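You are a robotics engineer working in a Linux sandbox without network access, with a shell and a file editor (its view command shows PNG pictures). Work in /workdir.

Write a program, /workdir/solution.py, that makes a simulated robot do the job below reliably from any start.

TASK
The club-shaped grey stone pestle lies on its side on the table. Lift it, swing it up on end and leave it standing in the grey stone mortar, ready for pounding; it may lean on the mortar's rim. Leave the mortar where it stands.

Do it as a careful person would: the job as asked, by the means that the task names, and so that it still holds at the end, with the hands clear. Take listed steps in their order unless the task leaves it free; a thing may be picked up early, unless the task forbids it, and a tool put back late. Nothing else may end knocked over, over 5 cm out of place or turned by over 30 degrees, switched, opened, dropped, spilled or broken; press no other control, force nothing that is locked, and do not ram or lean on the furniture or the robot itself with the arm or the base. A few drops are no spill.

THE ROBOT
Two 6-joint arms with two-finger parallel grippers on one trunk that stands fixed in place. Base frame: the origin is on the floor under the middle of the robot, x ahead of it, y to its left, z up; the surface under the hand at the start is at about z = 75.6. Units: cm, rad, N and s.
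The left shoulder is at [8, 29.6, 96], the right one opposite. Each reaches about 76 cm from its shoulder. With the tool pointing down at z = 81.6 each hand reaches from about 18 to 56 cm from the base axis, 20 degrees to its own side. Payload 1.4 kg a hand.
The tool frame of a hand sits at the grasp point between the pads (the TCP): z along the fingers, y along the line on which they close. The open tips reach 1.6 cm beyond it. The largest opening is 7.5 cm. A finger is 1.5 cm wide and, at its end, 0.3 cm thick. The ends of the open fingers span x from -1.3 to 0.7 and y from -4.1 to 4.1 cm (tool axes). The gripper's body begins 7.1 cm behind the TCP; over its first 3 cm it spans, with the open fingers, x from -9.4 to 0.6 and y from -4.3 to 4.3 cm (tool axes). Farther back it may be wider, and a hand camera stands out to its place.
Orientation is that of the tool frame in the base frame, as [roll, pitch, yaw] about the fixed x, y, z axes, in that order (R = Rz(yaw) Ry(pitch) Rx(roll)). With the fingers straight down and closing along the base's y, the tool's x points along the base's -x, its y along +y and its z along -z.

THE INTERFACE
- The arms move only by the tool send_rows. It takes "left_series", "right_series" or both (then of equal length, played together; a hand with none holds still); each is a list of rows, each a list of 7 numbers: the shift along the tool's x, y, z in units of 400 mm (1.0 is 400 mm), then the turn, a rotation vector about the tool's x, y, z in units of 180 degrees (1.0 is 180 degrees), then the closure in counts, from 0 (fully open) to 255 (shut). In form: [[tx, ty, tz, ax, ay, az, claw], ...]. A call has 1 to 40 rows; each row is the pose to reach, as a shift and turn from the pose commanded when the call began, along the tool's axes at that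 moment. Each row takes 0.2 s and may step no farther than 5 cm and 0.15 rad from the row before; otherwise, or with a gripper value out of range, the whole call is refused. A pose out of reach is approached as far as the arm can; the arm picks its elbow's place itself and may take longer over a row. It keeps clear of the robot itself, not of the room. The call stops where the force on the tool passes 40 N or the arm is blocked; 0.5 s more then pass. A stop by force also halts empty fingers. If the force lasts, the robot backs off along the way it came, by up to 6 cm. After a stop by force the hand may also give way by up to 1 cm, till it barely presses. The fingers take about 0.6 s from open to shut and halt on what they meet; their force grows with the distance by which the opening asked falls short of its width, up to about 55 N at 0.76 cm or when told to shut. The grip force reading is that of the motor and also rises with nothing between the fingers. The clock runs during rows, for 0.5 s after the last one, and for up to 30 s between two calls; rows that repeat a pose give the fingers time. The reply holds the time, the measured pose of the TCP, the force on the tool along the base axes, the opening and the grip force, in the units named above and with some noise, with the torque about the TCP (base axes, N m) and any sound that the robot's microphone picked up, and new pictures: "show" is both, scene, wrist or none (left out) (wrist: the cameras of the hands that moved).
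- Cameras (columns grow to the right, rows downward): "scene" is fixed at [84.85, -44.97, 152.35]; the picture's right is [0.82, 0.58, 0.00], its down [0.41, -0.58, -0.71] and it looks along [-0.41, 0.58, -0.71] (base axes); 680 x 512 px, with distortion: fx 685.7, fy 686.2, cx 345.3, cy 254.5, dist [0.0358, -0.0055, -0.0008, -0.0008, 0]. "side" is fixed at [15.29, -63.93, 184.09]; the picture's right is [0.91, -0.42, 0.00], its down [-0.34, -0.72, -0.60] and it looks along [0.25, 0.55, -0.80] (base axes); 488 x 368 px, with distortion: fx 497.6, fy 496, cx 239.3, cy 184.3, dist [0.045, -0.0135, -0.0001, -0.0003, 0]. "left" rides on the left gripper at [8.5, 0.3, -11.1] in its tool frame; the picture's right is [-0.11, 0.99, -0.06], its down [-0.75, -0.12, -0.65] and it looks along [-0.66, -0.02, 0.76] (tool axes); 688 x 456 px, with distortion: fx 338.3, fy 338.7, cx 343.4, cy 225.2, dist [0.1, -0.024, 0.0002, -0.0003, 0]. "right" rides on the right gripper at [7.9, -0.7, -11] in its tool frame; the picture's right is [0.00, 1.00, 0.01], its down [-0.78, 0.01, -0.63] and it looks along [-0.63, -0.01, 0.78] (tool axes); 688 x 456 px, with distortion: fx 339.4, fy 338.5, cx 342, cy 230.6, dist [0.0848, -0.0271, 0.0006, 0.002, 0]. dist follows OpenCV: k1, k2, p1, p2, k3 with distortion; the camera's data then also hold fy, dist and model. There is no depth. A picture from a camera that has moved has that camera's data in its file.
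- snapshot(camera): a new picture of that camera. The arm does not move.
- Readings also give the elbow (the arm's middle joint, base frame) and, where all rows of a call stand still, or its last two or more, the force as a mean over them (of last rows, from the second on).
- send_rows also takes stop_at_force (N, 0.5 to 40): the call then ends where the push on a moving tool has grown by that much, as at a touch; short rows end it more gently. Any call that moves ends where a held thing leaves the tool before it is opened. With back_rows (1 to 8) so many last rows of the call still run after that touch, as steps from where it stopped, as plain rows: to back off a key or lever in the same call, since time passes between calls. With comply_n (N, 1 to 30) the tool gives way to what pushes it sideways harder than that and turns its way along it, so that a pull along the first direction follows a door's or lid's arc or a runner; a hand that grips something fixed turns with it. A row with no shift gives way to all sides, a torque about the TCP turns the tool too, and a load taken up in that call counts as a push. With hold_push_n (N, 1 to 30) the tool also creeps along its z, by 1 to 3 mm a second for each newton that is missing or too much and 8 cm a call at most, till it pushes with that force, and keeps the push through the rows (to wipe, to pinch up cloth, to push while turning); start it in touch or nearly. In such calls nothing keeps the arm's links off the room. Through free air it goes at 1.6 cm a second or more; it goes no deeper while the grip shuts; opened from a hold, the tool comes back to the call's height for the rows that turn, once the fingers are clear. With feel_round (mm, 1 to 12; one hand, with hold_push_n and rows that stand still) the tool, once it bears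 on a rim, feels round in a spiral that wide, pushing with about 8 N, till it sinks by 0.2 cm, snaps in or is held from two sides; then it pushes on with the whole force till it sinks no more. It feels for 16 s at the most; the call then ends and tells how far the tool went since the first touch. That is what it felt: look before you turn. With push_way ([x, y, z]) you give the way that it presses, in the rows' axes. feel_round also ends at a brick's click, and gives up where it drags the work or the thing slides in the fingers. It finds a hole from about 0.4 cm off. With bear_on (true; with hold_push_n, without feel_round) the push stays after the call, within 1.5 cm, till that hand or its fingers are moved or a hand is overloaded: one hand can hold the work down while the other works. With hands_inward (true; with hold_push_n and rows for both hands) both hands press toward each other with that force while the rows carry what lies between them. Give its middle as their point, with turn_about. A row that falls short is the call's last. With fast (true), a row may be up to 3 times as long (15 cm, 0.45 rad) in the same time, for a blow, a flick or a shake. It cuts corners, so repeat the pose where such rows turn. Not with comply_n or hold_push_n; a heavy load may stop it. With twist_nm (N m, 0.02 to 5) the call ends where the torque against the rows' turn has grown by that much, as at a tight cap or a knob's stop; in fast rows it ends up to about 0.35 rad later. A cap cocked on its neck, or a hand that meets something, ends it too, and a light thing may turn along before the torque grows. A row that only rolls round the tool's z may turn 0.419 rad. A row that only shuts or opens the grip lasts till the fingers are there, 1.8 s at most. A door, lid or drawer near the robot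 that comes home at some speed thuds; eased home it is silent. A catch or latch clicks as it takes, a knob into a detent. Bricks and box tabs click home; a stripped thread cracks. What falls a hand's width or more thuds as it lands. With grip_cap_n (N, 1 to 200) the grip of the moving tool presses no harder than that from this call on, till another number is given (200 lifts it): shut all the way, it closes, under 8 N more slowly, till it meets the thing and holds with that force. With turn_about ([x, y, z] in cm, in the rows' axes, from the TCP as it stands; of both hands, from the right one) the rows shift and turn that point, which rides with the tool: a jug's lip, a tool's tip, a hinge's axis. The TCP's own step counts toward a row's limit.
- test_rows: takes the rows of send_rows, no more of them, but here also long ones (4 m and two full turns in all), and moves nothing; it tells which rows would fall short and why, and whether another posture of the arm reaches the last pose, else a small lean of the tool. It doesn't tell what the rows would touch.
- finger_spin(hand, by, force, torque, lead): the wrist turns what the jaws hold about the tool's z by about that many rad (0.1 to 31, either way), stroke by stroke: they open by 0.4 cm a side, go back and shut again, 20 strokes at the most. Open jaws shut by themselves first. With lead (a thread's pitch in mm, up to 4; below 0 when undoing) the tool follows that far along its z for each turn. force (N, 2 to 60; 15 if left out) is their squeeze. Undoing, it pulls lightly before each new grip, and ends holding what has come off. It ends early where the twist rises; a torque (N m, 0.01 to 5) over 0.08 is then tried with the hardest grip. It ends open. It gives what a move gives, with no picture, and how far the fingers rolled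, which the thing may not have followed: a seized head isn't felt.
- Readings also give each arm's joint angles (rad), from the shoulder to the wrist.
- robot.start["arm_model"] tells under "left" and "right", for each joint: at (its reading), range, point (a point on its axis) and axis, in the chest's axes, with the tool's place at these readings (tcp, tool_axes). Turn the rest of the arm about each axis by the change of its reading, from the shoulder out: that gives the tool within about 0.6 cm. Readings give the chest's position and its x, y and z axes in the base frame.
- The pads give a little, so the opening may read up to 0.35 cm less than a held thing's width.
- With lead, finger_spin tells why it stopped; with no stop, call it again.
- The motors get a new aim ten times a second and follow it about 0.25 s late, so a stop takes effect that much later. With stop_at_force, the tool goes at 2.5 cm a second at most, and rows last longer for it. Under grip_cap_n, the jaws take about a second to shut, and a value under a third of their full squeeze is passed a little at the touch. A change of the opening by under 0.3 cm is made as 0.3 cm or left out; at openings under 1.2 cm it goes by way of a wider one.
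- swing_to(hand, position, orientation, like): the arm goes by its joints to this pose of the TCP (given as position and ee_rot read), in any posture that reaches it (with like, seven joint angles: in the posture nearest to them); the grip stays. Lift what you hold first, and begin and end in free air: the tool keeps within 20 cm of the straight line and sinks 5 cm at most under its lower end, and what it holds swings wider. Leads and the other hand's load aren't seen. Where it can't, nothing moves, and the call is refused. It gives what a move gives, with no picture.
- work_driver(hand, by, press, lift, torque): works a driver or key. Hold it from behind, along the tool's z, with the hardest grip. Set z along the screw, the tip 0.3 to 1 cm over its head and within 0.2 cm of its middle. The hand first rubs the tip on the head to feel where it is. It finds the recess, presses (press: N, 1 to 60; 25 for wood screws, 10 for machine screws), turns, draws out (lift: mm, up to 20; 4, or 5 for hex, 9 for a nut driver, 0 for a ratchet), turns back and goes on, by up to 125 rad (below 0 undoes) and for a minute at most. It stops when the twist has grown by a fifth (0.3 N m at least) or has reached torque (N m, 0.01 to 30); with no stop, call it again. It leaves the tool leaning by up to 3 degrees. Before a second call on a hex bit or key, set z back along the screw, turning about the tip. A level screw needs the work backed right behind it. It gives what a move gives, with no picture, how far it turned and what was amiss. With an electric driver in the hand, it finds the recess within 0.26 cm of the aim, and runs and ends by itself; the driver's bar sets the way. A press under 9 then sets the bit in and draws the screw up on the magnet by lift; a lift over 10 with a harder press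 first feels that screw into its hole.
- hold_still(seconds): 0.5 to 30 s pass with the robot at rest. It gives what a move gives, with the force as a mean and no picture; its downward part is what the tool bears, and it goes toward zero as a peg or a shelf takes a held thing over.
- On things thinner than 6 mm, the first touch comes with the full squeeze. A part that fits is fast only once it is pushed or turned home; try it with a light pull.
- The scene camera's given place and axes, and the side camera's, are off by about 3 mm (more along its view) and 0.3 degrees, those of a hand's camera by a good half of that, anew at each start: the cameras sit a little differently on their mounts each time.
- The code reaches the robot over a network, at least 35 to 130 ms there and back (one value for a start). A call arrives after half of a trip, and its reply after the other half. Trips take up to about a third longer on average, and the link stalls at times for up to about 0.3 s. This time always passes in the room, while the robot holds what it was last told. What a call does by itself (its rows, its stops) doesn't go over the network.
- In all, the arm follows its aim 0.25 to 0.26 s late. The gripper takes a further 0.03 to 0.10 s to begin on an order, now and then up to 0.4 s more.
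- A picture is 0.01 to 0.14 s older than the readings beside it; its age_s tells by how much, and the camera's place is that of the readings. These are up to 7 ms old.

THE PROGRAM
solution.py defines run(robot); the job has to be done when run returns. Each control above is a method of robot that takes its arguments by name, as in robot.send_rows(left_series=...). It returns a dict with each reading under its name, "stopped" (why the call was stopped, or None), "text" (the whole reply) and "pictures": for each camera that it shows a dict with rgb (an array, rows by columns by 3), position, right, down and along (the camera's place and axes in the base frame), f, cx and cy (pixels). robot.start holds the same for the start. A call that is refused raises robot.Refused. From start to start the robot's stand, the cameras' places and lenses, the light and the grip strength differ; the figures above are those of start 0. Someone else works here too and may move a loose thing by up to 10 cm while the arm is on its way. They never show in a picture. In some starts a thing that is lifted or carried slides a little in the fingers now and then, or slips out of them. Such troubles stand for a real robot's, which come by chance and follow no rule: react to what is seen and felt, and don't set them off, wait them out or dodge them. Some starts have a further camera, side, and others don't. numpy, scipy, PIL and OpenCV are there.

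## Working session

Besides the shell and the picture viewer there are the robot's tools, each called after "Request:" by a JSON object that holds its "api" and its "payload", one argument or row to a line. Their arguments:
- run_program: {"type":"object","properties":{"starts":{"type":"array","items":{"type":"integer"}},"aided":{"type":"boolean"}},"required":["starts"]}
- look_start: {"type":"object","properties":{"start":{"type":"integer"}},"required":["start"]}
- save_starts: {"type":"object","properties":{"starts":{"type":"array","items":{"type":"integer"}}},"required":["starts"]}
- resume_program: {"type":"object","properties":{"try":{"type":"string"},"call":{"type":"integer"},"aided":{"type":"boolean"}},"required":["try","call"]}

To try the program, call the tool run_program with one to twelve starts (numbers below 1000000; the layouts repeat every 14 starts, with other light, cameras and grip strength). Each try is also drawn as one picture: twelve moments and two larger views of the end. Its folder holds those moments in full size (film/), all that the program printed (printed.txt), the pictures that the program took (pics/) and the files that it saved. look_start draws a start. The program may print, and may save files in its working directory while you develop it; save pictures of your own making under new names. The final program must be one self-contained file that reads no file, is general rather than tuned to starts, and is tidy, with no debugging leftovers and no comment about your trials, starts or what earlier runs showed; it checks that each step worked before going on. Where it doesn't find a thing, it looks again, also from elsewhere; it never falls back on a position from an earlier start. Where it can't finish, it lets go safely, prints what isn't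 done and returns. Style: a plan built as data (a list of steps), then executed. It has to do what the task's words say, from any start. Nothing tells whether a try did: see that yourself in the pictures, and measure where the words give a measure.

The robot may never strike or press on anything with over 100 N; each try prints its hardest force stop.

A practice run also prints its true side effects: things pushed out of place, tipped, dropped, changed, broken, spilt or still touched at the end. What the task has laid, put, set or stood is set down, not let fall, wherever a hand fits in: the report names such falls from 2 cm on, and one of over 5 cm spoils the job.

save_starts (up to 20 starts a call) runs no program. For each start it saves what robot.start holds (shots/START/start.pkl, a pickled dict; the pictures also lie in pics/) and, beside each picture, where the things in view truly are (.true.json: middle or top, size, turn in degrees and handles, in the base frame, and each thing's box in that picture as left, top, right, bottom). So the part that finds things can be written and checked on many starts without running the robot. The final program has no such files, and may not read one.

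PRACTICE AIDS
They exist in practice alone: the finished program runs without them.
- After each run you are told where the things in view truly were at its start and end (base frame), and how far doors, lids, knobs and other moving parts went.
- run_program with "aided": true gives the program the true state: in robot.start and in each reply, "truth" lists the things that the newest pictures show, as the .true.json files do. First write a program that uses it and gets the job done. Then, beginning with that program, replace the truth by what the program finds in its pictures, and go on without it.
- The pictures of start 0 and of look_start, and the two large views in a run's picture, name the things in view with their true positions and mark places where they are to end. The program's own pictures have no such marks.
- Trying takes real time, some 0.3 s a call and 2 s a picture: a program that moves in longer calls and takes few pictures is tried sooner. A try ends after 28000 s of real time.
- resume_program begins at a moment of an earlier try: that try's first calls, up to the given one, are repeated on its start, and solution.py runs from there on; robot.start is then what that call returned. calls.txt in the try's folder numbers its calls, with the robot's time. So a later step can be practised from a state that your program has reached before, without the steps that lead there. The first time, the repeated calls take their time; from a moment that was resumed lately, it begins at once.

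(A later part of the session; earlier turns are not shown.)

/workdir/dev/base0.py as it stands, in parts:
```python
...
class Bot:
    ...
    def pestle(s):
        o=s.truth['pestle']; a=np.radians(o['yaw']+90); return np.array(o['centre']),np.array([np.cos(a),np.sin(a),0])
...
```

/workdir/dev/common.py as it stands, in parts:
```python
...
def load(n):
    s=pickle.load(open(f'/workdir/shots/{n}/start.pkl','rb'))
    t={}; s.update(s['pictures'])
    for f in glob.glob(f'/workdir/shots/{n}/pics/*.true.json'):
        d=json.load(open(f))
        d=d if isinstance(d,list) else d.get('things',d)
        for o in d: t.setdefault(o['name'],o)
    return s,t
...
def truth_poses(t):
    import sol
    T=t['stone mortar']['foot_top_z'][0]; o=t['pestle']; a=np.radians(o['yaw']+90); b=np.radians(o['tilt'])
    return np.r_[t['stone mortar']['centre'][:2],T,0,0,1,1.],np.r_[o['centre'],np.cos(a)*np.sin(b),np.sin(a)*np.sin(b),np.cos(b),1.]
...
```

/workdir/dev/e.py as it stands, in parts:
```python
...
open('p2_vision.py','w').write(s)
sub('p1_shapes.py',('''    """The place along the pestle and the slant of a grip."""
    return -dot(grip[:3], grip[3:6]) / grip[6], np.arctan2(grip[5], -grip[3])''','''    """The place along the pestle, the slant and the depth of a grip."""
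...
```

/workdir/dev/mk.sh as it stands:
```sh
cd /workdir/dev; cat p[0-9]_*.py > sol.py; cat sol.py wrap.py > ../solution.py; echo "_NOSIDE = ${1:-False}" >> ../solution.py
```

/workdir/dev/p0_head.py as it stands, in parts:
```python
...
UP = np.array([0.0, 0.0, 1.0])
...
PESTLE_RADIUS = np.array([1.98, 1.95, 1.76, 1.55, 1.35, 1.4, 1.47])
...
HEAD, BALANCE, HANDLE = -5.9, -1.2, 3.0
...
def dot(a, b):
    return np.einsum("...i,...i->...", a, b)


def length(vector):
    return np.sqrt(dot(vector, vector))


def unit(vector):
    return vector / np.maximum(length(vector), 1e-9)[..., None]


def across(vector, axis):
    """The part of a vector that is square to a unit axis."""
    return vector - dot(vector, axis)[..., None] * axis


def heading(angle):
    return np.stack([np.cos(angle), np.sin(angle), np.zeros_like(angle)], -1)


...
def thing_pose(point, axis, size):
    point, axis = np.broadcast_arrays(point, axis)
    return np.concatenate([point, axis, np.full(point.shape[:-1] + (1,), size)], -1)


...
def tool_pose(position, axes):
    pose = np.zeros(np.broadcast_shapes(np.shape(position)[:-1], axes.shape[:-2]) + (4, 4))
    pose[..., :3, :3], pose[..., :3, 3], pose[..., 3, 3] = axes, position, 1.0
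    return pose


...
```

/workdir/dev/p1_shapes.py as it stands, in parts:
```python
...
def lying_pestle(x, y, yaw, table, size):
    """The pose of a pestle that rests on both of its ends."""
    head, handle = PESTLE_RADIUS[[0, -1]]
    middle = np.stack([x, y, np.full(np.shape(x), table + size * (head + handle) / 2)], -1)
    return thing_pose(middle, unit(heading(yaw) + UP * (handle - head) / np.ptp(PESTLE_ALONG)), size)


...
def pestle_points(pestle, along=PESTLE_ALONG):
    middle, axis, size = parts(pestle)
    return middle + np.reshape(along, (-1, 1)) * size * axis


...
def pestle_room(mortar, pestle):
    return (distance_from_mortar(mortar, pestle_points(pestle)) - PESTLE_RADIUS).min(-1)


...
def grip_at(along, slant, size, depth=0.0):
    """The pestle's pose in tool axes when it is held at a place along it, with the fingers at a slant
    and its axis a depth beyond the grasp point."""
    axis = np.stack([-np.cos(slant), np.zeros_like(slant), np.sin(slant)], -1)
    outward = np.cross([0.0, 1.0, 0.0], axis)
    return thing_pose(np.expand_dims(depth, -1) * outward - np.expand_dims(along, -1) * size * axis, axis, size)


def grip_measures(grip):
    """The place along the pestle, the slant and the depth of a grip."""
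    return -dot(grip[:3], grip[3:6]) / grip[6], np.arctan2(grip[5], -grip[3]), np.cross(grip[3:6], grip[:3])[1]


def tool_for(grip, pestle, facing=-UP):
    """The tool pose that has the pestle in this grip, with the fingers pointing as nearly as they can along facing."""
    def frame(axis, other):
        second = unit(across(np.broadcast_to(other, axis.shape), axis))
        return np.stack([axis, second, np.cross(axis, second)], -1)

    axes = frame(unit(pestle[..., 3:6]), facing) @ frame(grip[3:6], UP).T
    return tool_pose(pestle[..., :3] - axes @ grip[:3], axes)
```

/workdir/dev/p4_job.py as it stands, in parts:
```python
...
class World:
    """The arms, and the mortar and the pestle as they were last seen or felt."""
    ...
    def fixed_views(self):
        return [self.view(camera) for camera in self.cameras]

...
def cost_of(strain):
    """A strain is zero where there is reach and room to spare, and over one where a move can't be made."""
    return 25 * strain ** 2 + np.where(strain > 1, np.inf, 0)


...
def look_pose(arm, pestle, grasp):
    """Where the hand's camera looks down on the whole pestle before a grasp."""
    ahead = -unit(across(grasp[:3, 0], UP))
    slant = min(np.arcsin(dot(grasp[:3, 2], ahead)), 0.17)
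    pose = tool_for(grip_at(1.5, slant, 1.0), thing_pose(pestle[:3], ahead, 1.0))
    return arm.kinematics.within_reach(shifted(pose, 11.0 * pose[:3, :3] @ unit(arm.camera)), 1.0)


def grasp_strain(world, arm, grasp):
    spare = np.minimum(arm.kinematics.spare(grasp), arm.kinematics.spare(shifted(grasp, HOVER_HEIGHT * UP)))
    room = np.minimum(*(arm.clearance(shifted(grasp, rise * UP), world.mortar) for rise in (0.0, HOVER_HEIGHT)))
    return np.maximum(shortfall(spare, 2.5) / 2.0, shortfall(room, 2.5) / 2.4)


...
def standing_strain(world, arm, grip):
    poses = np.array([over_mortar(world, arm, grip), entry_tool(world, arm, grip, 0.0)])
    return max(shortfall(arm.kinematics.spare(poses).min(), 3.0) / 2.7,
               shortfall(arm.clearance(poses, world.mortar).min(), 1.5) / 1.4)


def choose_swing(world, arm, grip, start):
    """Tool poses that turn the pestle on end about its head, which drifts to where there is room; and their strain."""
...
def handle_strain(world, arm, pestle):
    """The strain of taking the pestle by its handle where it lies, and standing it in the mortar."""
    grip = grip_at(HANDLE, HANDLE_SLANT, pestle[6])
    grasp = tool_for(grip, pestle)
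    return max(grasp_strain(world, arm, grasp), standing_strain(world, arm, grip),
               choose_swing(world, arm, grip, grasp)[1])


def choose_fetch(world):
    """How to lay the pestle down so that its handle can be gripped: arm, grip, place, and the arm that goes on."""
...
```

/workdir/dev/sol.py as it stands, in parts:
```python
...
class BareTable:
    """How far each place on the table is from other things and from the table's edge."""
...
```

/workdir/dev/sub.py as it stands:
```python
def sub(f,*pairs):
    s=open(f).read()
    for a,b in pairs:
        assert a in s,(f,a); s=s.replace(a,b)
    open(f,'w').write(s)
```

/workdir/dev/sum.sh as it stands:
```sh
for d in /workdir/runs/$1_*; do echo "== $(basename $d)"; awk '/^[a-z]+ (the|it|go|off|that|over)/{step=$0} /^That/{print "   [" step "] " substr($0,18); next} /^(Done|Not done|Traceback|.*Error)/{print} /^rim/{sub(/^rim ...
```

```bash
cd /workdir/dev && wc p4_job.py && head -c 29000 p4_job.py
```

```text
  474  2397 21701 p4_job.py
# ---------------------------------------------------------------- what the robot knows

class World:
    """The arms, and the mortar and the pestle as they were last seen or felt."""

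    def __init__(self, robot):
        self.robot = robot
        self.arms = [Arm(robot, name) for name in HANDS]
        self.cameras = [name for name in FIXED_CAMERAS if name in robot.start["pictures"]]
        self.table, self.table_doubt = NOMINAL_TABLE, 0.7
        self.mortar = self.pestle = self.bare_table = None
        self.holder = self.grip = None
        self.way_back = []     # tool poses that the held pestle has passed since it left the table
        self.false_leads = []  # places where a close look showed no pestle

    def view(self, camera, grain=1.0):
        picture = self.robot.snapshot(camera=camera)["pictures"][camera]
        return View(picture, [hull for arm in self.arms for hull in arm.hulls(camera == arm.name)], grain)

    def close_view(self, arm):
        return self.view(arm.name, 1.6)

    def fixed_views(self):
        return [self.view(camera) for camera in self.cameras]

    def toward_mortar(self, arm):
        return unit(across(self.mortar[:3] - arm.kinematics.base, UP))


# ---------------------------------------------------------------- choosing grips, places and ways

def shortfall(value, wanted):
    return np.maximum(wanted - value, 0.0)


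def cost_of(strain):
    """A strain is zero where there is reach and room to spare, and over one where a move can't be made."""
    return 25 * strain ** 2 + np.where(strain > 1, np.inf, 0)


def hand_down(position, yaw, slant=0.0):
    return tool_for(grip_at(0.0, slant, 1.0), thing_pose(position, heading(yaw), 1.0))


def look_pose(arm, pestle, grasp):
    """Where the hand's camera looks down on the whole pestle before a grasp."""
    ahead = -unit(across(grasp[:3, 0], UP))
    slant = min(np.arcsin(dot(grasp[:3, 2], ahead)), 0.17)
    pose = tool_for(grip_at(1.5, slant, 1.0), thing_pose(pestle[:3], ahead, 1.0))
    return arm.kinematics.within_reach(shifted(pose, 11.0 * pose[:3, :3] @ unit(arm.camera)), 1.0)


def grasp_strain(world, arm, grasp):
    spare = np.minimum(arm.kinematics.spare(grasp), arm.kinematics.spare(shifted(grasp, HOVER_HEIGHT * UP)))
    room = np.minimum(*(arm.clearance(shifted(grasp, rise * UP), world.mortar) for rise in (0.0, HOVER_HEIGHT)))
    return np.maximum(shortfall(spare, 2.5) / 2.0, shortfall(room, 2.5) / 2.4)


def entry_tool(world, arm, grip, rise):
    """The tool pose that has the pestle on end, leaning a little toward the arm, a rise over the mortar's floor."""
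    facing = world.toward_mortar(arm)
    pestle = leaning_pestle(world.mortar, -facing, LEAN, ENTRY_GAP, grip[6])
    return shifted(tool_for(grip, pestle, facing), rise * UP)


def over_mortar(world, arm, grip):
    depth = (RIM[1] + RIM[2] - MORTAR_FLOOR) * world.mortar[6]
    return entry_tool(world, arm, grip, depth + LEVEL_HAND_ERROR + 2.0)


def standing_strain(world, arm, grip):
    poses = np.array([over_mortar(world, arm, grip), entry_tool(world, arm, grip, 0.0)])
    return max(shortfall(arm.kinematics.spare(poses).min(), 3.0) / 2.7,
               shortfall(arm.clearance(poses, world.mortar).min(), 1.5) / 1.4)


def choose_swing(world, arm, grip, start):
    """Tool poses that turn the pestle on end about its head, which drifts to where there is room; and their strain."""
    shares = np.array([0.25, 0.5, 0.75, 1.0])
    turned = blend(start, entry_tool(world, arm, grip, 0.0), shares)
    drifts = box(np.arange(-12.0, 13.0, 2.0), np.arange(-12.0, 13.0, 2.0), [0.0])
    heads = head_of(carried(start, grip)) + drifts[:, None] * shares[:, None]
    heads[..., 2] = world.table + PESTLE_RADIUS[0] + CARRY_HEIGHT + shares * (LEVEL_HAND_ERROR - 1.0)
    swings = shifted(turned, heads - head_of(carried(turned, grip)))
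    room = np.minimum(arm.clearance(swings, world.mortar), pestle_room(world.mortar, carried(swings, grip)))
    strain = np.maximum(shortfall(arm.kinematics.spare(swings), 3.0) / 2.7, shortfall(room, 4.5) / 3.0).max(-1)
    best = np.argmin(cost_of(strain) + 0.5 * length(drifts))
    return swings[best], strain[best]


def handle_strain(world, arm, pestle):
    """The strain of taking the pestle by its handle where it lies, and standing it in the mortar."""
    grip = grip_at(HANDLE, HANDLE_SLANT, pestle[6])
    grasp = tool_for(grip, pestle)
    return max(grasp_strain(world, arm, grasp), standing_strain(world, arm, grip),
               choose_swing(world, arm, grip, grasp)[1])


def choose_fetch(world):
    """How to lay the pestle down so that its handle can be gripped: arm, grip, place, and the arm that goes on."""
    pestle, size = world.pestle, world.pestle[6]
    handle = grip_at(HANDLE, HANDLE_SLANT, size)
    x, y, yaw = grid(np.arange(34.0, 62.0, 1.5), np.arange(-33.0, 34.0, 1.5), np.radians(np.arange(0, 360, 10)))
    places = lying_pestle(x, y, yaw, world.mortar[2], size)
    place_cost = (length(places[:, :2] - pestle[:2]) + 3 * angle_between(places[:, 3:6], pestle[3:6])
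                  + 3 * shortfall(world.bare_table.room(pestle_points(places)).min(-1), 11.0)
                  + 3 * shortfall(pestle_room(world.mortar, places), 7.0))
    go_on = {arm: 3 * cost_of(grasp_strain(world, arm, tool_for(handle, places)))
             + cost_of(standing_strain(world, arm, handle)) for arm in world.arms}
    options = []
    for arm in world.arms:
        for square in (0.0, np.pi):
            along, slant = grid(np.arange(-6.2, 6.0, 0.5), np.radians(np.arange(-46, 47, 2)))
            grips = grip_at(along, square + slant, size)
            grasps = np.array([tool_for(grip, pestle) for grip in grips])
            grip_cost = (cost_of(grasp_strain(world, arm, grasps)) + 2 * abs(along - BALANCE) + 4 * abs(slant)
                         + 2 * shortfall(world.bare_table.room(grasps[:, :3, 3]), 8.0))
            grip = grips[np.argmin(grip_cost)]
            lay_cost = grip_cost.min() + place_cost + cost_of(grasp_strain(world, arm, tool_for(grip, places)))
            for second in world.arms:
                cost = lay_cost + go_on[second] + 5 * (second is not arm)
                options += [(cost[i] + cost_of(handle_strain(world, second, places[i])), arm, grip, places[i], second)
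                            for i in np.argsort(cost)[:10]]
    cost, *choice = min(options, key=lambda option: option[0])
    if not np.isfinite(cost):
        raise StepFailed("the pestle or the mortar is out of reach")
    return choice


def travel(world, arm, goal, tolerance=0.8, pace=1.0):
    """Go to goal by the simplest way that stays within reach and clear of the mortar and the table."""
    def raised(pose):
        return arm.kinematics.within_reach(shifted(pose, shortfall(pose[2, 3], world.table + 15.0) * UP))

    def margin(way):
        poses = np.concatenate([blend(a, b, np.linspace(0, 1, 20)) for a, b in zip([arm.pose] + way, way)])
        room = np.full(len(poses), np.inf)
        if world.mortar is not None:
            room = arm.clearance(poses, world.mortar, arm.opening)
            if world.holder is arm:
                room = np.minimum(room, pestle_room(world.mortar, carried(poses, world.grip)))
        return min(arm.kinematics.spare(poses).min(), room.min() - min(2.0, room[0], room[-1]) + 0.3, 0.0)

    middle = (arm.pose[:3, 3] + goal[:3, 3]) / 2
    out = across(middle - arm.kinematics.base, UP)
    easy = hand_down(middle - unit(out) * shortfall(40.0, length(out)), np.arctan2(out[1], out[0]))
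    ways = [[goal], [easy, goal], [raised(arm.pose), goal], [raised(goal), goal],
            [raised(arm.pose), raised(goal), goal], [raised(arm.pose), raised(easy), raised(goal), goal]]
    for pose in max(ways, key=margin):
        arm.settle(pose, tolerance if pose is goal else 1.5, pace)


# ---------------------------------------------------------------- steps: looking

def rise(world, arm, height):
    """Raise the hand straight up, unless it is about that high over the table already."""
    missing = world.table + height - arm.pose[2, 3]
    if missing > 2.0:
        arm.settle(arm.kinematics.within_reach(shifted(arm.pose, missing * UP)), 1.8, 0.5)


def park(world, arm):
    """Draw the hand back beside the trunk, where it hides nothing."""
    home = hand_down(arm.kinematics.base * [1, 1.05, 1] + [16.0, 0.0, -1.0], 0.0)
    if length(arm.pose[:3, 3] - home[:3, 3]) > 3.0:
        rise(world, arm, 13.0)
        travel(world, arm, home, 2.0)


def lookout_views(world, arm):
    """The table as a hand's camera sees it from high up at its own side."""
    side = np.sign(arm.kinematics.base[1])
    travel(world, arm, hand_down(np.array([34.0, 24.0 * side, world.table + 32.0]), -0.65 * side, 0.45), 2.0)
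    view = world.view(arm.name)
    park(world, arm)
    return [view]


def pestle_sightings(world, views):
    """Where the pestle may be, in the mortar or on the table: pairs of quality and pose."""
    pose, quality = find_standing_pestle(views, world.mortar)
    if quality > SURE:
        return [(quality, pose)]
    return [(merit * 0.6 ** sum(length(pose[:2] - place) < 3.0 for place in world.false_leads), pose)
            for merit, pose in [(quality, pose)] + find_lying_pestles(views, world.mortar)]


def survey(world):
    """Find both things with the fixed cameras and, while in doubt, with each hand's camera as well."""
    world.mortar = world.pestle = None
    sightings, all_views = [(0.0, None)], []
    for arm in [None] + world.arms:
        views = lookout_views(world, arm) if arm else world.fixed_views()
        mortar = find_mortar(views, world.table, world.table_doubt)
        if world.mortar is None:
            world.mortar = mortar
        elif mortar is not None:
            views[0].eye += world.mortar[:3] - mortar[:3]
        all_views.append(views)
        if world.mortar is not None:
            sightings += pestle_sightings(world, views)
        quality, pestle = max(sightings, key=lambda sighting: sighting[0])
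        print("survey", arm and arm.name, mortar, quality, pestle)  #D
        if quality > SURE:
            break
    if quality < FAINT:
        raise StepFailed(f"the {'mortar' if world.mortar is None else 'pestle'} isn't in sight")
    world.pestle = pestle
    world.bare_table = BareTable(all_views[0], world.mortar, pestle)


def sight_mortar(world):
    """Follow the mortar if it has been moved. While the arm hides it, it is taken to stand where it stood."""
    views = world.fixed_views()
    match = Match(mortar_outline, views)
    mortar = find_mortar(views, world.mortar[2], 0.1)
    print("mortar", mortar, match.share_seen(world.mortar), match.quality(match.refine(world.mortar, freedom(0.3))), mortar is not None and match.quality(mortar))  #D
    if mortar is not None and (length(mortar[:2] - world.mortar[:2]) < 2.0 or match.quality(mortar) > SURE):
        world.mortar = mortar
    elif match.share_seen(world.mortar) > 0.6:
        raise StepFailed("the mortar is no longer where it stood")


def sight_grasp(world, arm, grip, least_quality):
    """The grasp on the pestle as the hand's own camera sees it now."""
    expected = world.pestle
    pestle, quality = find_pestle_near(world.close_view(arm), expected, world.mortar)
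    print("sight", pestle, quality)  #D
    if quality < least_quality:
        world.false_leads.append(expected[:2])
        raise StepFailed("the pestle doesn't lie where it was seen")
    world.pestle = lying_pestle(*pestle[:2], np.arctan2(pestle[4], pestle[3]), world.mortar[2], expected[6])
    grasp = tool_for(grip, world.pestle)
    if dot(pestle[3:6], expected[3:6]) < 0 or grasp_strain(world, arm, grasp) > 1.05:
        raise Misjudged("the planned grip doesn't suit the way the pestle lies")
    return grasp


def check_hold(world, arm):
    """See that the pestle is still in the fingers, and how it sits there now."""
    if arm.opening < EMPTY_OPENING:
        raise StepFailed("the pestle has left the fingers")
    grip, quality = find_held_pestle(world.close_view(arm), arm.pose, world.grip)
    print("hold", grip, np.array(grip_measures(grip)), quality)  #D
    if quality > FAIR:
        world.grip = grip


def check_standing(world):
    world.robot.hold_still(seconds=2.0)
    pestle, quality = find_standing_pestle(world.fixed_views(), world.mortar)
    print("standing", pestle, quality)  #D
    world.pestle = pestle
    if quality < FAINT or not stands(world):
        raise StepFailed("the pestle doesn't stand in the mortar")


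def stands(world):
    return world.pestle is not None and in_mortar(world.mortar, world.pestle) and lean_of(world.pestle) < MOST_LEAN


# ---------------------------------------------------------------- steps: on the table

def reach(world, arm, grip):
    rise(world, arm, 8.0)
    travel(world, arm, look_pose(arm, world.pestle, tool_for(grip, world.pestle)))
    sight_mortar(world)
    arm.settle(shifted(sight_grasp(world, arm, grip, FAIR), HOVER_HEIGHT * UP), 0.5, 0.6)


def take(world, arm, grip):
    """Sink the open fingers astride the pestle until they feel the table, and shut them."""
    arm.set_fingers(GRASP_OPENING)
    grasp = sight_grasp(world, arm, grip, FAINT)
    if length(grasp[:2, 3] - arm.pose[:2, 3]) > 0.8:
        arm.settle(shifted(grasp, HOVER_HEIGHT * UP), 0.5)
    arm.move(shifted(grasp, (0.8 + world.table_doubt) * UP), 0.4)
    arm.touch_down(grasp, 2.5, 1.4)
    felt = transformed(arm.pose, np.concatenate(hand_hulls(arm.opening)))[:, 2].min()
    print("felt", felt)  #D
    if felt > world.mortar[2] + 1.2 + world.table_doubt:
        raise StepFailed("the fingers met something above the table")
    world.pestle[2] += felt - world.mortar[2]
    world.table = world.mortar[2] = felt
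    world.table_doubt = 0.3
    arm.set_fingers(0.0, 6)
    along, slant, depth = grip_measures(carried(np.linalg.inv(arm.pose), world.pestle))
    thickness = 2 * grip[6] * np.interp(along, PESTLE_ALONG, PESTLE_RADIUS)
    print("grip", np.array([along, slant, depth, thickness]), arm.opening)  #D
    if abs(arm.opening - thickness) > 0.7:
        raise StepFailed(f"the fingers shut to {arm.opening:.1f} cm where the pestle is {thickness:.1f} cm thick")
    world.holder, world.grip, world.way_back = arm, grip_at(along, slant, grip[6], depth), []


def lift(world, arm):
    arm.settle(arm.kinematics.within_reach(shifted(arm.pose, (CARRY_HEIGHT + 0.5) * UP), 1.5), 1.2, 0.5)
    check_hold(world, arm)


def carry(world, arm, place):
    travel(world, arm, shifted(tool_for(world.grip, place), CARRY_HEIGHT * UP), 0.8, 0.7)
    check_hold(world, arm)


def lay_down(world, arm, place):
    goal = tool_for(world.grip, place)
    arm.move(shifted(goal, 1.2 * UP), 0.4)
    arm.touch_down(goal, 3.0, 0.3)
    world.pestle = place


def let_go(world, arm, opening):
    arm.set_fingers(opening, 10)
    world.holder = world.grip = None
    if arm.opening < opening - 1.0:
        raise StepFailed("the fingers didn't open")


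def retrace(world, arm):
    """Take the pestle back the way it came, to just over where it lay."""
    while len(world.way_back) > 1:
        travel(world, arm, world.way_back[-1], 1.5, 0.7)
        world.way_back.pop()
    check_hold(world, arm)


# ---------------------------------------------------------------- steps: into the mortar

def swing_up(world, arm):
    swing, strain = choose_swing(world, arm, world.grip, arm.pose)
    if strain > 1:
        raise StepFailed("there is no room to swing the pestle up")
    for pose in swing:
        arm.settle(pose, 1.5, 0.8)
    check_hold(world, arm)


def entry_approach(world, arm):
    """The tool pose over the mortar, for where it stands and how the pestle sits in the fingers now."""
    sight_mortar(world)
    if standing_strain(world, arm, world.grip) > 1.2:
        raise StepFailed("the pestle can't be stood in the mortar with this grip")
    return arm.kinematics.within_reach(over_mortar(world, arm, world.grip))


def raise_over_rim(world, arm):
    goal = over_mortar(world, arm, world.grip)
    arm.settle(shifted(goal, across(arm.pose[:3, 3] - goal[:3, 3], UP)), 1.0, 0.7)
    check_hold(world, arm)


def bring_over(world, arm):
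    arm.settle(entry_approach(world, arm), 0.5, 0.7)
    check_hold(world, arm)


def lower_in(world, arm):
    arm.settle(entry_approach(world, arm), 0.5)
    arm.move(entry_tool(world, arm, world.grip, LEVEL_HAND_ERROR), 0.4)
    arm.touch_down(entry_tool(world, arm, world.grip, 0.0), LEVEL_HAND_ERROR + 1.0, -1.2)


def sight_rim(world, arm, gap):
    """The tool pose that has the pestle on the mortar's floor and a gap from its rim, by the hand's own camera."""
    facing, pestle = world.toward_mortar(arm), carried(arm.pose, world.grip)
    mortar, quality = find_mortar_near(world.close_view(arm), world.mortar, pestle)
    print("rim", mortar - world.mortar, np.array([quality, rim_gap(mortar, pestle), np.degrees(angle_between(pestle[3:6], mortar[3:6])), dot(head_of(pestle) - mortar[:3], mortar[3:6]) - 4.2]))  #D
    resting = leaning_pestle(mortar if quality > FAIR else world.mortar, -facing, LEAN, gap, pestle[6])
    goal = tool_for(world.grip, resting, facing)
    if abs(goal[2, 3] - arm.pose[2, 3]) > LEVEL_HAND_ERROR:
        raise StepFailed("the pestle's head isn't on the mortar's floor")
    return goal


def seat(world, arm):
    """Bring the pestle near the rim, and make sure that it is the mortar's floor that bears it."""
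    goal = sight_rim(world, arm, SEAT_GAP)
    arm.move(shifted(goal, (arm.pose[2, 3] - goal[2, 3]) * UP), 0.3)
    arm.touch_down(goal, LEVEL_HAND_ERROR, 0.2)


def lean_on_rim(world, arm):
    way = -world.toward_mortar(arm)
    sight_rim(world, arm, 0.0)
    start = arm.pose
    for k in range(12):
        arm.send([shifted(arm.aim, 0.2 * way)] * 4, [SHUT] * 4)
        print("push %.2f %.2f %.1f" % (dot(arm.pose[:3, 3] - start[:3, 3], way), dot(arm.aim[:3, 3] - arm.pose[:3, 3], way), -dot(arm.force, way)))
        world.robot.snapshot(camera="side")


def back_off(world, arm):
    """Draw the open fingers back from around the handle, the way they point."""
    arm.settle(shifted(arm.pose, -9.0 * unit(across(arm.pose[:3, 2], UP)) + 3.0 * UP), 2.0, 0.5)


# ---------------------------------------------------------------- plans

Step = namedtuple("Step", "name action arguments")


def set_down_steps(arm, place):
    return [Step("lay the pestle down", lay_down, (arm, place)),
            Step("let go", let_go, (arm, GRASP_OPENING))]


def pick_up_steps(world, arm, grip):
    return [Step("draw the other hand back", park, (other,)) for other in world.arms if other is not arm] + [
        Step("reach over the pestle", reach, (arm, grip)),
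        Step("grip the pestle", take, (arm, grip)),
        Step("lift the pestle", lift, (arm,))]


def clearing_plan(world):
    """Steps that leave both hands empty and out of the way."""
    plan, holder = [], world.holder
    if holder and holder.opening > EMPTY_OPENING:
        plan += [Step("take the pestle back", retrace, (holder,))] + set_down_steps(holder, world.pestle)
    else:
        plan += [Step("open the fingers", let_go, (arm, GRASP_OPENING)) for arm in world.arms if arm.closure == SHUT]
    return plan + [Step("draw the hand back", park, (arm,)) for arm in world.arms]


def job_plan(world):
    """Steps that take the pestle from where it lies into the mortar."""
    if in_mortar(world.mortar, world.pestle):
        raise StepFailed("the pestle has slumped in the mortar")
    plan = []
    arm = min(world.arms, key=lambda arm: handle_strain(world, arm, world.pestle))
    if handle_strain(world, arm, world.pestle) > 0.6:
        fetcher, grip, place, arm = choose_fetch(world)
        print("fetch", fetcher.name, np.array(grip_measures(grip)), place, arm.name)  #D
        plan += pick_up_steps(world, fetcher, grip)
        plan += [Step("carry the pestle nearer", carry, (fetcher, place))] + set_down_steps(fetcher, place)
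    return plan + pick_up_steps(world, arm, grip_at(HANDLE, HANDLE_SLANT, world.pestle[6])) + [
        Step("swing the pestle up on end", swing_up, (arm,)),
        Step("raise it above the rim", raise_over_rim, (arm,)),
        Step("bring it over the mortar", bring_over, (arm,)),
        Step("lower it to the mortar's floor", lower_in, (arm,)),
        Step("seat it near the rim", seat, (arm,)),
        Step("lean it on the rim", lean_on_rim, (arm,)),
        Step("let go", let_go, (arm, FULL_OPENING)),
        Step("back off", back_off, (arm,)),
        Step("draw the hand back", park, (arm,)),
        Step("see that the pestle stands", check_standing, ())]


def execute(world, plan):
    for step in plan:
        print(step.name)
        step.action(world, *step.arguments)
        if world.holder:
            world.way_back.append(world.holder.pose)


def run(robot):
    world, failure = World(robot), None
    for _ in range(ROUNDS):
        try:
            if not isinstance(failure, Misjudged):
                execute(world, clearing_plan(world) + [Step("find the mortar and the pestle", survey, ())])
            if not stands(world):
                execute(world, job_plan(world))
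            print(f"Done: the pestle stands in the mortar and leans by {np.degrees(lean_of(world.pestle)):.0f} degrees.")
            return
        except (StepFailed, robot.Refused) as error:
            failure = error
            print(f"That didn't work: {failure}")
    print(f"Not done: the pestle isn't seen standing in the mortar ({failure}).")
    for step in clearing_plan(world):
        try:
            execute(world, [step])
        except (StepFailed, robot.Refused) as error:
            print(f"That didn't work: {error}")
```

```bash
cd /workdir/dev && export OMP_NUM_THREADS=1 OPENBLAS_NUM_THREADS=1; cat t4.py; python t4.py 011 2>&1 | cut -c1-200; cat common.py; ls ../runs
```

```text
import re,glob,sys,numpy as np,sol
for d in sorted(glob.glob(f'/workdir/runs/{sys.argv[1]}_*')):
    R=[]; cur=None; m0=None
    for l in open(d+'/out.txt'):
        if l.startswith('push'): cur=[float(x) for x in l.split()[1:]]
        elif l.startswith('      T') and cur:
            v=[float(x) for x in re.findall(r'-?\d+\.?\d*',l)][1:]; m=np.r_[v[5:7],v[7]-4.4,0,0,1,1]; a=np.radians(v[3]-90); b=np.radians(v[4])
            m0=m if m0 is None else m0
            p=np.r_[v[:3],np.cos(a)*np.sin(b),np.sin(a)*np.sin(b),np.cos(b),1]
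            R.append(cur+[sol.rim_gap(m,p)-0.22,np.linalg.norm(m-m0),v[4]]); cur=None
    print(d[-8:])
    for n,r in zip(('moved','lead','force','gap','mortar','lean'),np.array(R).T): print('  %6s'%n,' '.join('%5.2f'%x if n not in('force','lean') else '%5.1f'%x for x in r))
_start12
_start13
   moved  0.02  0.16  0.37  0.56  0.78  1.00  1.04  1.15  1.38  1.57  1.73  1.94
    lead  0.20  0.26  0.25  0.26  0.24  0.22  0.38  0.47  0.44  0.45  0.49  0.48
   force   4.1   3.4   6.0   5.0   5.5   5.0  10.7  11.9  12.5  12.6  11.0  11.8
     gap  0.96  0.83  0.67  0.54  0.33  0.11  0.11  0.04  0.08  0.09 -0.04  0.01
  mortar  0.00  0.00  0.00  0.00  0.00  0.00  0.00  0.10  0.14  0.28  0.36  0.50
    lean  21.0  22.0  22.0  22.0  22.0  22.0  22.0  23.0  24.0  25.0  25.0  26.0
1_start3
   moved  0.08  0.20  0.32  0.52  0.66  0.70  0.89  1.10  1.30  1.48  1.65  1.81
    lead  0.13  0.21  0.30  0.29  0.36  0.51  0.53  0.51  0.51  0.53  0.56  0.60
   force   4.1   4.7   6.4   5.9   8.9  11.9  12.6  11.5  12.4  13.1  12.2  12.9
     gap  0.50  0.42  0.38  0.16  0.03  0.11 -0.00  0.10 -0.02  0.05  0.05 -0.06
  mortar  0.00  0.00  0.00  0.00  0.00  0.10  0.20  0.41  0.61  0.82  0.95  1.08
    lean  20.0  20.0  21.0  21.0  21.0  21.0  21.0  21.0  21.0  21.0  21.0  21.0
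1_start4
   moved  0.04  0.16  0.25  0.49  0.64  0.73  0.85  1.03  1.18  1.33  1.62  1.76
    lead  0.18  0.26  0.37  0.33  0.37  0.49  0.56  0.59  0.63  0.69  0.60  0.65
   force   3.6   5.0   5.6   5.4   7.2   9.0  11.3  13.3  12.4  12.8  10.6  11.4
     gap  0.66  0.53  0.46  0.20  0.07  0.09  0.05  0.05  0.02  0.04  0.09 -0.01
  mortar  0.00  0.00  0.00  0.00  0.00  0.00  0.10  0.22  0.32  0.45  0.67  0.76
    lean  17.0  17.0  18.0  18.0  18.0  19.0  19.0  19.0  20.0  20.0  21.0  21.0
1_start5
   moved  0.05  0.18  0.36  0.49  0.76  0.94  1.14  1.25  1.34  1.46  1.67  1.84
    lead  0.14  0.21  0.23  0.30  0.23  0.25  0.25  0.34  0.45  0.53  0.52  0.55
   force   3.2   5.3   6.4   4.9   5.0   5.3   5.9   7.6  10.1  10.7  11.2  11.7
     gap  1.12  0.99  0.86  0.79  0.52  0.32  0.18  0.05  0.05 -0.02  0.02 -0.04
  mortar  0.00  0.00  0.00  0.00  0.00  0.00  0.00  0.00  0.00  0.10  0.22  0.28
    lean  21.0  22.0  22.0  22.0  22.0  22.0  22.0  22.0  22.0  23.0  24.0  24.0
1_start7
   moved  0.04  0.11  0.29  0.56  0.71  0.89  1.04  1.12  1.29  1.50  1.62  1.81
    lead  0.15  0.29  0.30  0.24  0.28  0.31  0.36  0.48  0.51  0.50  0.57  0.59
   force   3.3   4.9   4.8   5.3   5.4   5.6   5.9  11.0  11.2  12.4  10.9  11.5
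     gap  0.95  0.87  0.74  0.53  0.39  0.18  0.10  0.11  0.04  0.00 -0.05 -0.03
  mortar  0.00  0.00  0.00  0.00  0.00  0.00  0.00  0.00  0.00  0.20  0.22  0.32
    lean  19.0  19.0  20.0  20.0  20.0  20.0  20.0  21.0  22.0  23.0  23.0  25.0
import pickle, json, glob, numpy as np, cv2, os
def load(n):
    s=pickle.load(open(f'/workdir/shots/{n}/start.pkl','rb'))
    t={}; s.update(s['pictures'])
    for f in glob.glob(f'/workdir/shots/{n}/pics/*.true.json'):
        d=json.load(open(f))
        d=d if isinstance(d,list) else d.get('things',d)
        for o in d: t.setdefault(o['name'],o)
    return s,t
def sheet(ims,cols,size=None):
    if size: ims=[cv2.resize(i,size,interpolation=cv2.INTER_AREA) for i in ims]
    h=max(i.shape[0] for i in ims); w=max(i.shape[1] for i in ims)
    rows=(len(ims)+cols-1)//cols
    out=np.zeros((rows*h,cols*w,3),np.uint8)
    for k,i in enumerate(ims): out[k//cols*h:k//cols*h+i.shape[0],k%cols*w:k%cols*w+i.shape[1]]=i
    return out
def save(p,im): cv2.imwrite(p,im[...,::-1])
def proj(c,P):
    P=np.asarray(P,float); d=P-c['position']
    z=d@c['along']; x=d@c['right']/z; y=d@c['down']/z
    k1,k2,p1,p2,k3=c.get('dist',np.zeros(5)); r=x*x+y*y; g=1+k1*r+k2*r*r+k3*r**3
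    return np.stack([c['f']*(x*g+2*p1*x*y+p2*(r+2*x*x))+c['cx'],c.get('fy',c['f'])*(y*g+p1*(r+2*y*y)+2*p2*x*y)+c['cy']],-1)
def crop(c,P,half_cm,size=450):
    uv=proj(c,P); h=half_cm*c['f']/((np.asarray(P)-c['position'])@c['along'])
    k=size/(2*h); M=np.array([[k,0,size/2-k*uv[0]],[0,k,size/2-k*uv[1]]])
    return cv2.warpAffine(c['rgb'],M,(size,size),flags=cv2.INTER_CUBIC),M
NS=sorted(int(x) for x in os.listdir('/workdir/shots'))
def draw(im,M,uv,col=(255,0,0),r=1):
    for p in uv@M[:,:2].T+M[:,2]: cv2.circle(im,(int(round(p[0])),int(round(p[1]))),r,col,-1)
def truth_poses(t):
    import sol
    T=t['stone mortar']['foot_top_z'][0]; o=t['pestle']; a=np.radians(o['yaw']+90); b=np.radians(o['tilt'])
    return np.r_[t['stone mortar']['centre'][:2],T,0,0,1,1.],np.r_[o['centre'],np.cos(a)*np.sin(b),np.sin(a)*np.sin(b),np.cos(b),1.]
def hulls(s,start=None,skip=None):
    import sol; from scipy.spatial.transform import Rotation
    start=start or s; out=[]
    ball=sol.unit(sol.box(*[[-1,0,1]]*3))
    for h in ('left','right'):
        K=sol.Kinematics(start['arm_model'][h],np.array(start['chest position']))
        P=sol.tool_pose(np.array(s[h+'_position']),Rotation.from_euler('xyz',s[h+'_ee_rot']).as_matrix())
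        out+=[sol.transformed(P,x) for x in sol.hand_hulls(s[h+'_gripper_width'])]
        if h==skip: continue
        J=np.r_[K.solve(P)[2],sol.transformed(P,np.array([[-4.4,0,-10.]]))]
        out+=[np.r_[a+4.5*ball,b+4.5*ball] for a,b in zip(J,J[1:])]
        hg=np.cross([0,0,1],sol.unit(J[0]-K.base)); out.append(np.r_[J[3]+4*ball,J[3]+7*np.cross(sol.unit(J[3]-J[2]),hg)+4.5*ball])
        a,b=sol.transformed(P,np.array([[-4.4,0,-12.],[9,0,-12]])); out.append(np.r_[a+1.5*ball,b+2*ball])
    return out
def wrist_shots(d,want):
    """yield (index, tag, picture, tool pose, opening, state before, state after, truth)"""
    import sol; from scipy.spatial.transform import Rotation
    L=pickle.load(open(f'/workdir/runs/{d}/log.pkl','rb')); r=L[0][1]; T={}
    for i,(tag,rep,st) in enumerate(L):
        if 'left_position' in rep: r=rep
        tr=rep.get('truth') or []
        for o in (tr.get('things', []) if isinstance(tr, dict) else tr): T[o['name']]=o
        for h in ('left','right'):
            if i and want in tag and h in rep.get('pictures',{}):
                P=sol.tool_pose(np.array(r[h+'_position']),Rotation.from_euler('xyz',r[h+'_ee_rot']).as_matrix())
                yield i,tag,rep['pictures'][h],P,r[h+'_gripper_width'],st,L[min(i+1,len(L)-1)][2],dict(T)
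def wview(p,P,w,g=1.6):
    import sol
    return sol.View(p,[sol.transformed(P,x) for x in sol.hand_hulls(w)],g)
def bright(im): return np.uint8(255*(im/255.)**0.55)
003_start0
004_start0
004_start3
004_start8
005_start8
006_start0
006_start3
006_start5
007_start0
007_start1
007_start2
007_start3
007_start4
007_start8
008_start10
008_start11
008_start2
008_start4
008_start6
008_start7
008_start8
008_start9
009_start7
010_start7
011_start12
011_start13
011_start3
011_start4
011_start5
011_start7
```

```bash
cd /workdir/dev && sh sum.sh 011 1; grep -E "lean_on_rim|seat/|let_go|back_off" ../runs/011_start5/out.txt | tail -32 | cut -c1-170
```

```text
== 011_start12
   [swing the pestle up on end]  stopped in row 12 (left hand): the held thing left the tool; the commanded pose is now the measured one
   [find the mortar and the pestle]  the pestle or the mortar is out of reach
Not done: the pestle isn't seen standing in the mortar (the pestle or the mortar is out of reach).
      T 78 side [[59.3, 12.8, 77.8], 159.0, 92] [66.0, -2.4, 80.6]
== 011_start13
   [lift the pestle]  stopped in row 6 (left hand): the held thing left the tool; the commanded pose is now the measured one
rim [ 0.69  2.28 18.63 -0.4 ]
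rim [ 0.65  0.89 19.4  -0.34]
Done: the pestle stands in the mortar and leans by 25 degrees.
      T 159 side [[63.2, 0.5, 85.0], -114.0, 25] [66.9, -1.3, 79.8]
== 011_start3
rim [ 0.68  1.97 18.   -0.17]
rim [ 0.73  0.9  19.38 -0.12]
Done: the pestle stands in the mortar and leans by 22 degrees.
      T 130 side [[56.1, -14.1, 85.3], -131.0, 22] [59.3, -16.7, 80.0]
== 011_start4
rim [ 0.62  0.96 21.07  0.21]
rim [ 0.62  1.13 18.91  0.11]
Done: the pestle stands in the mortar and leans by 23 degrees.
      T 128 side [[56.4, -6.4, 86.1], -113.0, 21] [60.0, -8.4, 80.7]
== 011_start5
rim [ 0.7   2.92 13.63 -0.19]
rim [ 0.74  1.09 18.14 -0.26]
Done: the pestle stands in the mortar and leans by 25 degrees.
      T 128 side [[58.4, -9.7, 85.3], -138.0, 25] [61.4, -12.6, 80.0]
== 011_start7
rim [ 0.69  3.48 14.76 -0.1 ]
rim [ 0.75  1.02 18.2  -0.25]
Done: the pestle stands in the mortar and leans by 25 degrees.
      T 135 side [[61.1, -3.3, 84.7], -131.0, 25] [64.6, -5.5, 79.5]
      . 40 let_go/set_fingers 71.6 l [45.24, 7.47, 77.64] lead [ 0.56 -0.43 -0.21] F [0.3, 0.1, 1.9] 6.03  
      . 94 seat/move 150.4 l [57.19, -10.26, 90.51] lead [-0.26 -0.07  0.26] F [4.8, -3.0, -0.2] 2.74  
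      . 95 seat/touch_down/move 151.6 l [57.08, -10.19, 90.47] lead [-0.46 -0.25 -0.1 ] F [4.0, -3.2, -1.6] 2.74  
      . 96 seat/touch_down/move 152.8 l [57.06, -10.21, 90.43] lead [-0.44 -0.23 -0.46] F [1.8, -0.3, -0.7] 2.74  
      . 97 seat/touch_down/relax 154.3 l [57.12, -10.12, 90.46] lead [-0.06 -0.09 -0.03] F [1.6, -1.0, 0.3] 2.74  
      . 99 lean_on_rim 156.0 l [57.04, -10.14, 90.44] lead [-0.14  0.05 -0.01] F [2.6, -1.9, -1.4] 2.74  
      . 101 lean_on_rim 157.5 l [56.96, -10.03, 90.46] lead [-0.22  0.07 -0.03] F [4.4, -3.0, -2.2] 2.74  
      . 103 lean_on_rim 158.9 l [56.83, -9.9, 90.45] lead [-0.24  0.06 -0.02] F [5.5, -3.3, -2.5] 2.74  
      . 105 lean_on_rim 160.3 l [56.72, -9.83, 90.44] lead [-0.29  0.11 -0.01] F [4.0, -2.9, -2.0] 2.74  
      . 107 lean_on_rim 161.8 l [56.52, -9.65, 90.45] lead [-0.25  0.06 -0.02] F [3.7, -3.4, -2.0] 2.74  
      . 109 lean_on_rim 163.2 l [56.38, -9.54, 90.43] lead [-0.27  0.07  0.  ] F [4.1, -3.4, -2.8] 2.74  
      . 111 lean_on_rim 164.7 l [56.23, -9.41, 90.42] lead [-0.27  0.06  0.01] F [4.5, -3.9, -2.3] 2.74  
      . 113 lean_on_rim 166.1 l [56.14, -9.34, 90.43] lead [-0.34  0.11  0.  ] F [6.7, -3.8, -2.4] 2.74  
      . 115 lean_on_rim 167.6 l [56.02, -9.35, 90.44] lead [-0.38  0.25 -0.01] F [7.8, -6.5, -4.6] 2.74  
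      . 117 lean_on_rim 169.0 l [55.9, -9.31, 90.47] lead [-0.42  0.33 -0.04] F [8.3, -6.7, -4.2] 2.74  
      . 119 lean_on_rim 170.4 l [55.74, -9.17, 90.48] lead [-0.41  0.31 -0.05] F [8.7, -7.0, -5.2] 2.74  
      . 121 lean_on_rim 171.9 l [55.6, -9.07, 90.53] lead [-0.43  0.34 -0.1 ] F [9.2, -7.3, -4.6] 2.74  
      . 123 let_go/set_fingers 175.3 l [55.15, -8.71, 89.66] lead [ 0.02 -0.02  0.77] F [1.3, -0.7, -2.7] 7.51  
      . 124 back_off/settle/move 178.3 l [48.13, -3.42, 92.61] lead [-0.09  0.18  0.82] F [4.2, -3.4, -3.9] 7.51  
```

```bash
cd /workdir/dev && export OMP_NUM_THREADS=1 OPENBLAS_NUM_THREADS=1; cp -r /workdir/dev /workdir/dev_bak1; cat > e1.py <<'EOF'
from sub import sub
sub('p1_shapes.py',
('''    def frame(axis, other):
        second = unit(across(np.broadcast_to(other, axis.shape), axis))
        return np.stack([axis, second, np.cross(axis, second)], -1)

    axes = frame(unit(pestle[..., 3:6]), facing) @ frame(grip[3:6], UP).T
    return tool_pose(pestle[..., :3] - axes @ grip[:3], axes)
''','''    def frame(thing, other):
        axis, other = np.broadcast_arrays(unit(thing[..., 3:6]), other)
        second = unit(across(other, axis))
        return np.stack([axis, second, np.cross(axis, second)], -1)

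    axes = frame(pestle, facing) @ np.swapaxes(frame(grip, UP), -1, -2)
    return tool_pose(pestle[..., :3] - dot(axes, grip[..., None, :3]), axes)
'''))
sub('p4_job.py',
('''    pose = tool_for(grip_at(1.5, slant, 1.0), thing_pose(pestle[:3], ahead, 1.0))
''','''    pose = tool_for(grip_at(1.5, slant, 1.0), thing_pose(pestle[:3], ahead, 1.0), grasp[:3, 2])
'''),
('''def entry_tool(world, arm, grip, rise):''','''def choose_grasp(world, arm, grip, pestle):
    """The tool pose for a grip on the lying pestle, and its strain. The hand tilts sideways only where it must."""
    tilts = np.radians(np.arange(-24, 25, 4))
    grasps = tool_for(grip[..., None, :], pestle, np.outer(np.tan(tilts), np.cross(UP, pestle[3:6])) - UP)
    strain = np.maximum(grasp_strain(world, arm, grasps), 1.3 * np.sqrt(abs(tilts)))
    return np.take_along_axis(grasps, strain.argmin(-1)[..., None, None, None], -3)[..., 0, :, :], strain.min(-1)


def entry_tool(world, arm, grip, rise):'''),
('''    grasp = tool_for(grip, pestle)
    return max(grasp_strain(world, arm, grasp), standing_strain(world, arm, grip),
               choose_swing(world, arm, grip, grasp)[1])
''','''    grasp, strain = choose_grasp(world, arm, grip, pestle)
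    return max(strain, standing_strain(world, arm, grip), choose_swing(world, arm, grip, grasp)[1])
'''),
('''            grasps = np.array([tool_for(grip, pestle) for grip in grips])
            grip_cost = (cost_of(grasp_strain(world, arm, grasps)) + 2 * abs(along - BALANCE) + 4 * abs(slant)
''','''            grasps, strain = choose_grasp(world, arm, grips, pestle)
            grip_cost = (cost_of(strain) + 2 * abs(along - BALANCE) + 4 * abs(slant)
'''),
('''np.radians(np.arange(-46, 47, 2)))''','''np.radians(np.arange(-45, 46, 3)))'''),
('''    grasp = tool_for(grip, world.pestle)
    if dot(pestle[3:6], expected[3:6]) < 0 or grasp_strain(world, arm, grasp) > 1.05:
''','''    grasp, strain = choose_grasp(world, arm, grip, world.pestle)
    if dot(pestle[3:6], expected[3:6]) < 0 or strain > 1.05:
'''),
('''look_pose(arm, world.pestle, tool_for(grip, world.pestle)))''','''look_pose(arm, world.pestle, choose_grasp(world, arm, grip, world.pestle)[0]))'''),
)
EOF
python e1.py; sh mk.sh
cat > t_cov.py <<'EOF'
from common import *; from sol import *; import time,sys
np.set_printoptions(precision=1,suppress=True,linewidth=200)
class Fake:
    def __init__(s,st): s.start=st
    def snapshot(s,camera): return s.start
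rng=np.random.default_rng(int(sys.argv[1])); N=int(sys.argv[2]); bad=tot=0
for n in range(int(sys.argv[1])%2,14,2):
    s,t=load(n); w=World(Fake(s)); w.mortar,p0=truth_poses(t); w.table=w.mortar[2]; V=w.fixed_views()
    w.bare_table=BareTable(V,w.mortar,p0)
    for k in range(N+1):
        while True:
            if k==0: p=p0;kind='orig'
            elif k%2: p=lying_pestle(*(p0[:2]+heading(rng.uniform(0,7))[:2]*rng.uniform(5,10)),np.arctan2(p0[4],p0[3])+rng.normal(0,.3),w.table,1.);kind='moved'
            else: p=lying_pestle(rng.uniform(38,64),p0[1]+rng.uniform(-14,16),rng.uniform(0,7),w.table,1.);kind='slip'
            if (length(pestle_points(p)[:,:2]-w.mortar[:2])-PESTLE_RADIUS).min()>5.3: break
        w.pestle=p; t0=time.time(); tot+=1
        try:
            st=min(handle_strain(w,a,p) for a in w.arms)
            if st>0.6:
                arm,grip,place,second=choose_fetch(w); g,st=choose_grasp(w,arm,grip,p); a,sl,_=grip_measures(grip)
                if k==0: print(n,kind,arm.name,np.array([a,np.degrees(sl),np.degrees(np.arcsin(g[2,1]))]),'%.2f'%st,place[:2],'%.1fs'%(time.time()-t0))
        except StepFailed as e:
            bad+=1; print(n,kind,'FAIL',p[:2],round(np.degrees(np.arctan2(p[4],p[3]))),'mortar',w.mortar[:2],'room %.1f'%pestle_room(w.mortar,p),'dist %.1f'%length(p[:2]-w.arms[0].kinematics.base[:2]))
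print(bad,tot)
EOF
python t_cov.py 0 16 > c0.txt & python t_cov.py 1 16 > c1.txt; wait; cat c0.txt c1.txt
```

```text
0 orig left [-1.2 18.   0. ] 0.00 [52.  19.5] 1.1s
2 orig left [-1.2 39.  -0. ] 0.09 [50.5 13.5] 1.0s
4 orig left [-1.2 33.   0. ] 0.08 [41.5 13.5] 1.0s
6 orig left [-1.2 30.  -0. ] 0.00 [53.5 18. ] 1.2s
6 moved FAIL [62.2  9.1] 16 mortar [62.8  1.3] room -0.1 dist 60.0
8 orig left [-1.2 33.  -0. ] 0.00 [53.5 24. ] 1.0s
8 moved FAIL [69.   9.5] 7 mortar [65.9  0.1] room 0.9 dist 66.3
10 orig left [-1.2 30.   0. ] 0.00 [50.5 10.5] 0.9s
12 orig left [-1.2 36.   0. ] 0.00 [50.5 13.5] 1.0s
2 119
1 orig left [-1.2 33.   0. ] 0.03 [49.  10.5] 1.1s
3 orig left [-1.2 45.   0. ] 0.11 [43.  3.] 1.0s
3 moved FAIL [58.6 -9.3] 17 mortar [ 60.3 -17.2] room 0.4 dist 65.7
5 orig left [-1.7 42.   0. ] 0.09 [47.5  9. ] 1.0s
5 moved FAIL [68.8 -5.1] -9 mortar [ 61.6 -12.8] room 0.7 dist 72.0
7 orig left [-1.2 36.  -0. ] 0.00 [52. 18.] 1.0s
7 moved FAIL [69.1 11.2] 54 mortar [64.9 -5.6] room 4.0 dist 65.8
9 orig left [-1.2 36.  -0. ] 0.00 [50.5 12. ] 1.0s
11 orig left [-1.2 42.   0. ] 0.07 [50.5 13.5] 1.0s
13 orig left [-1.2 39.   0. ] 0.00 [50.5 13.5] 0.9s
13 moved FAIL [72.3  8.5] 14 mortar [67.2 -1.7] room 0.8 dist 69.7
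4 119
```

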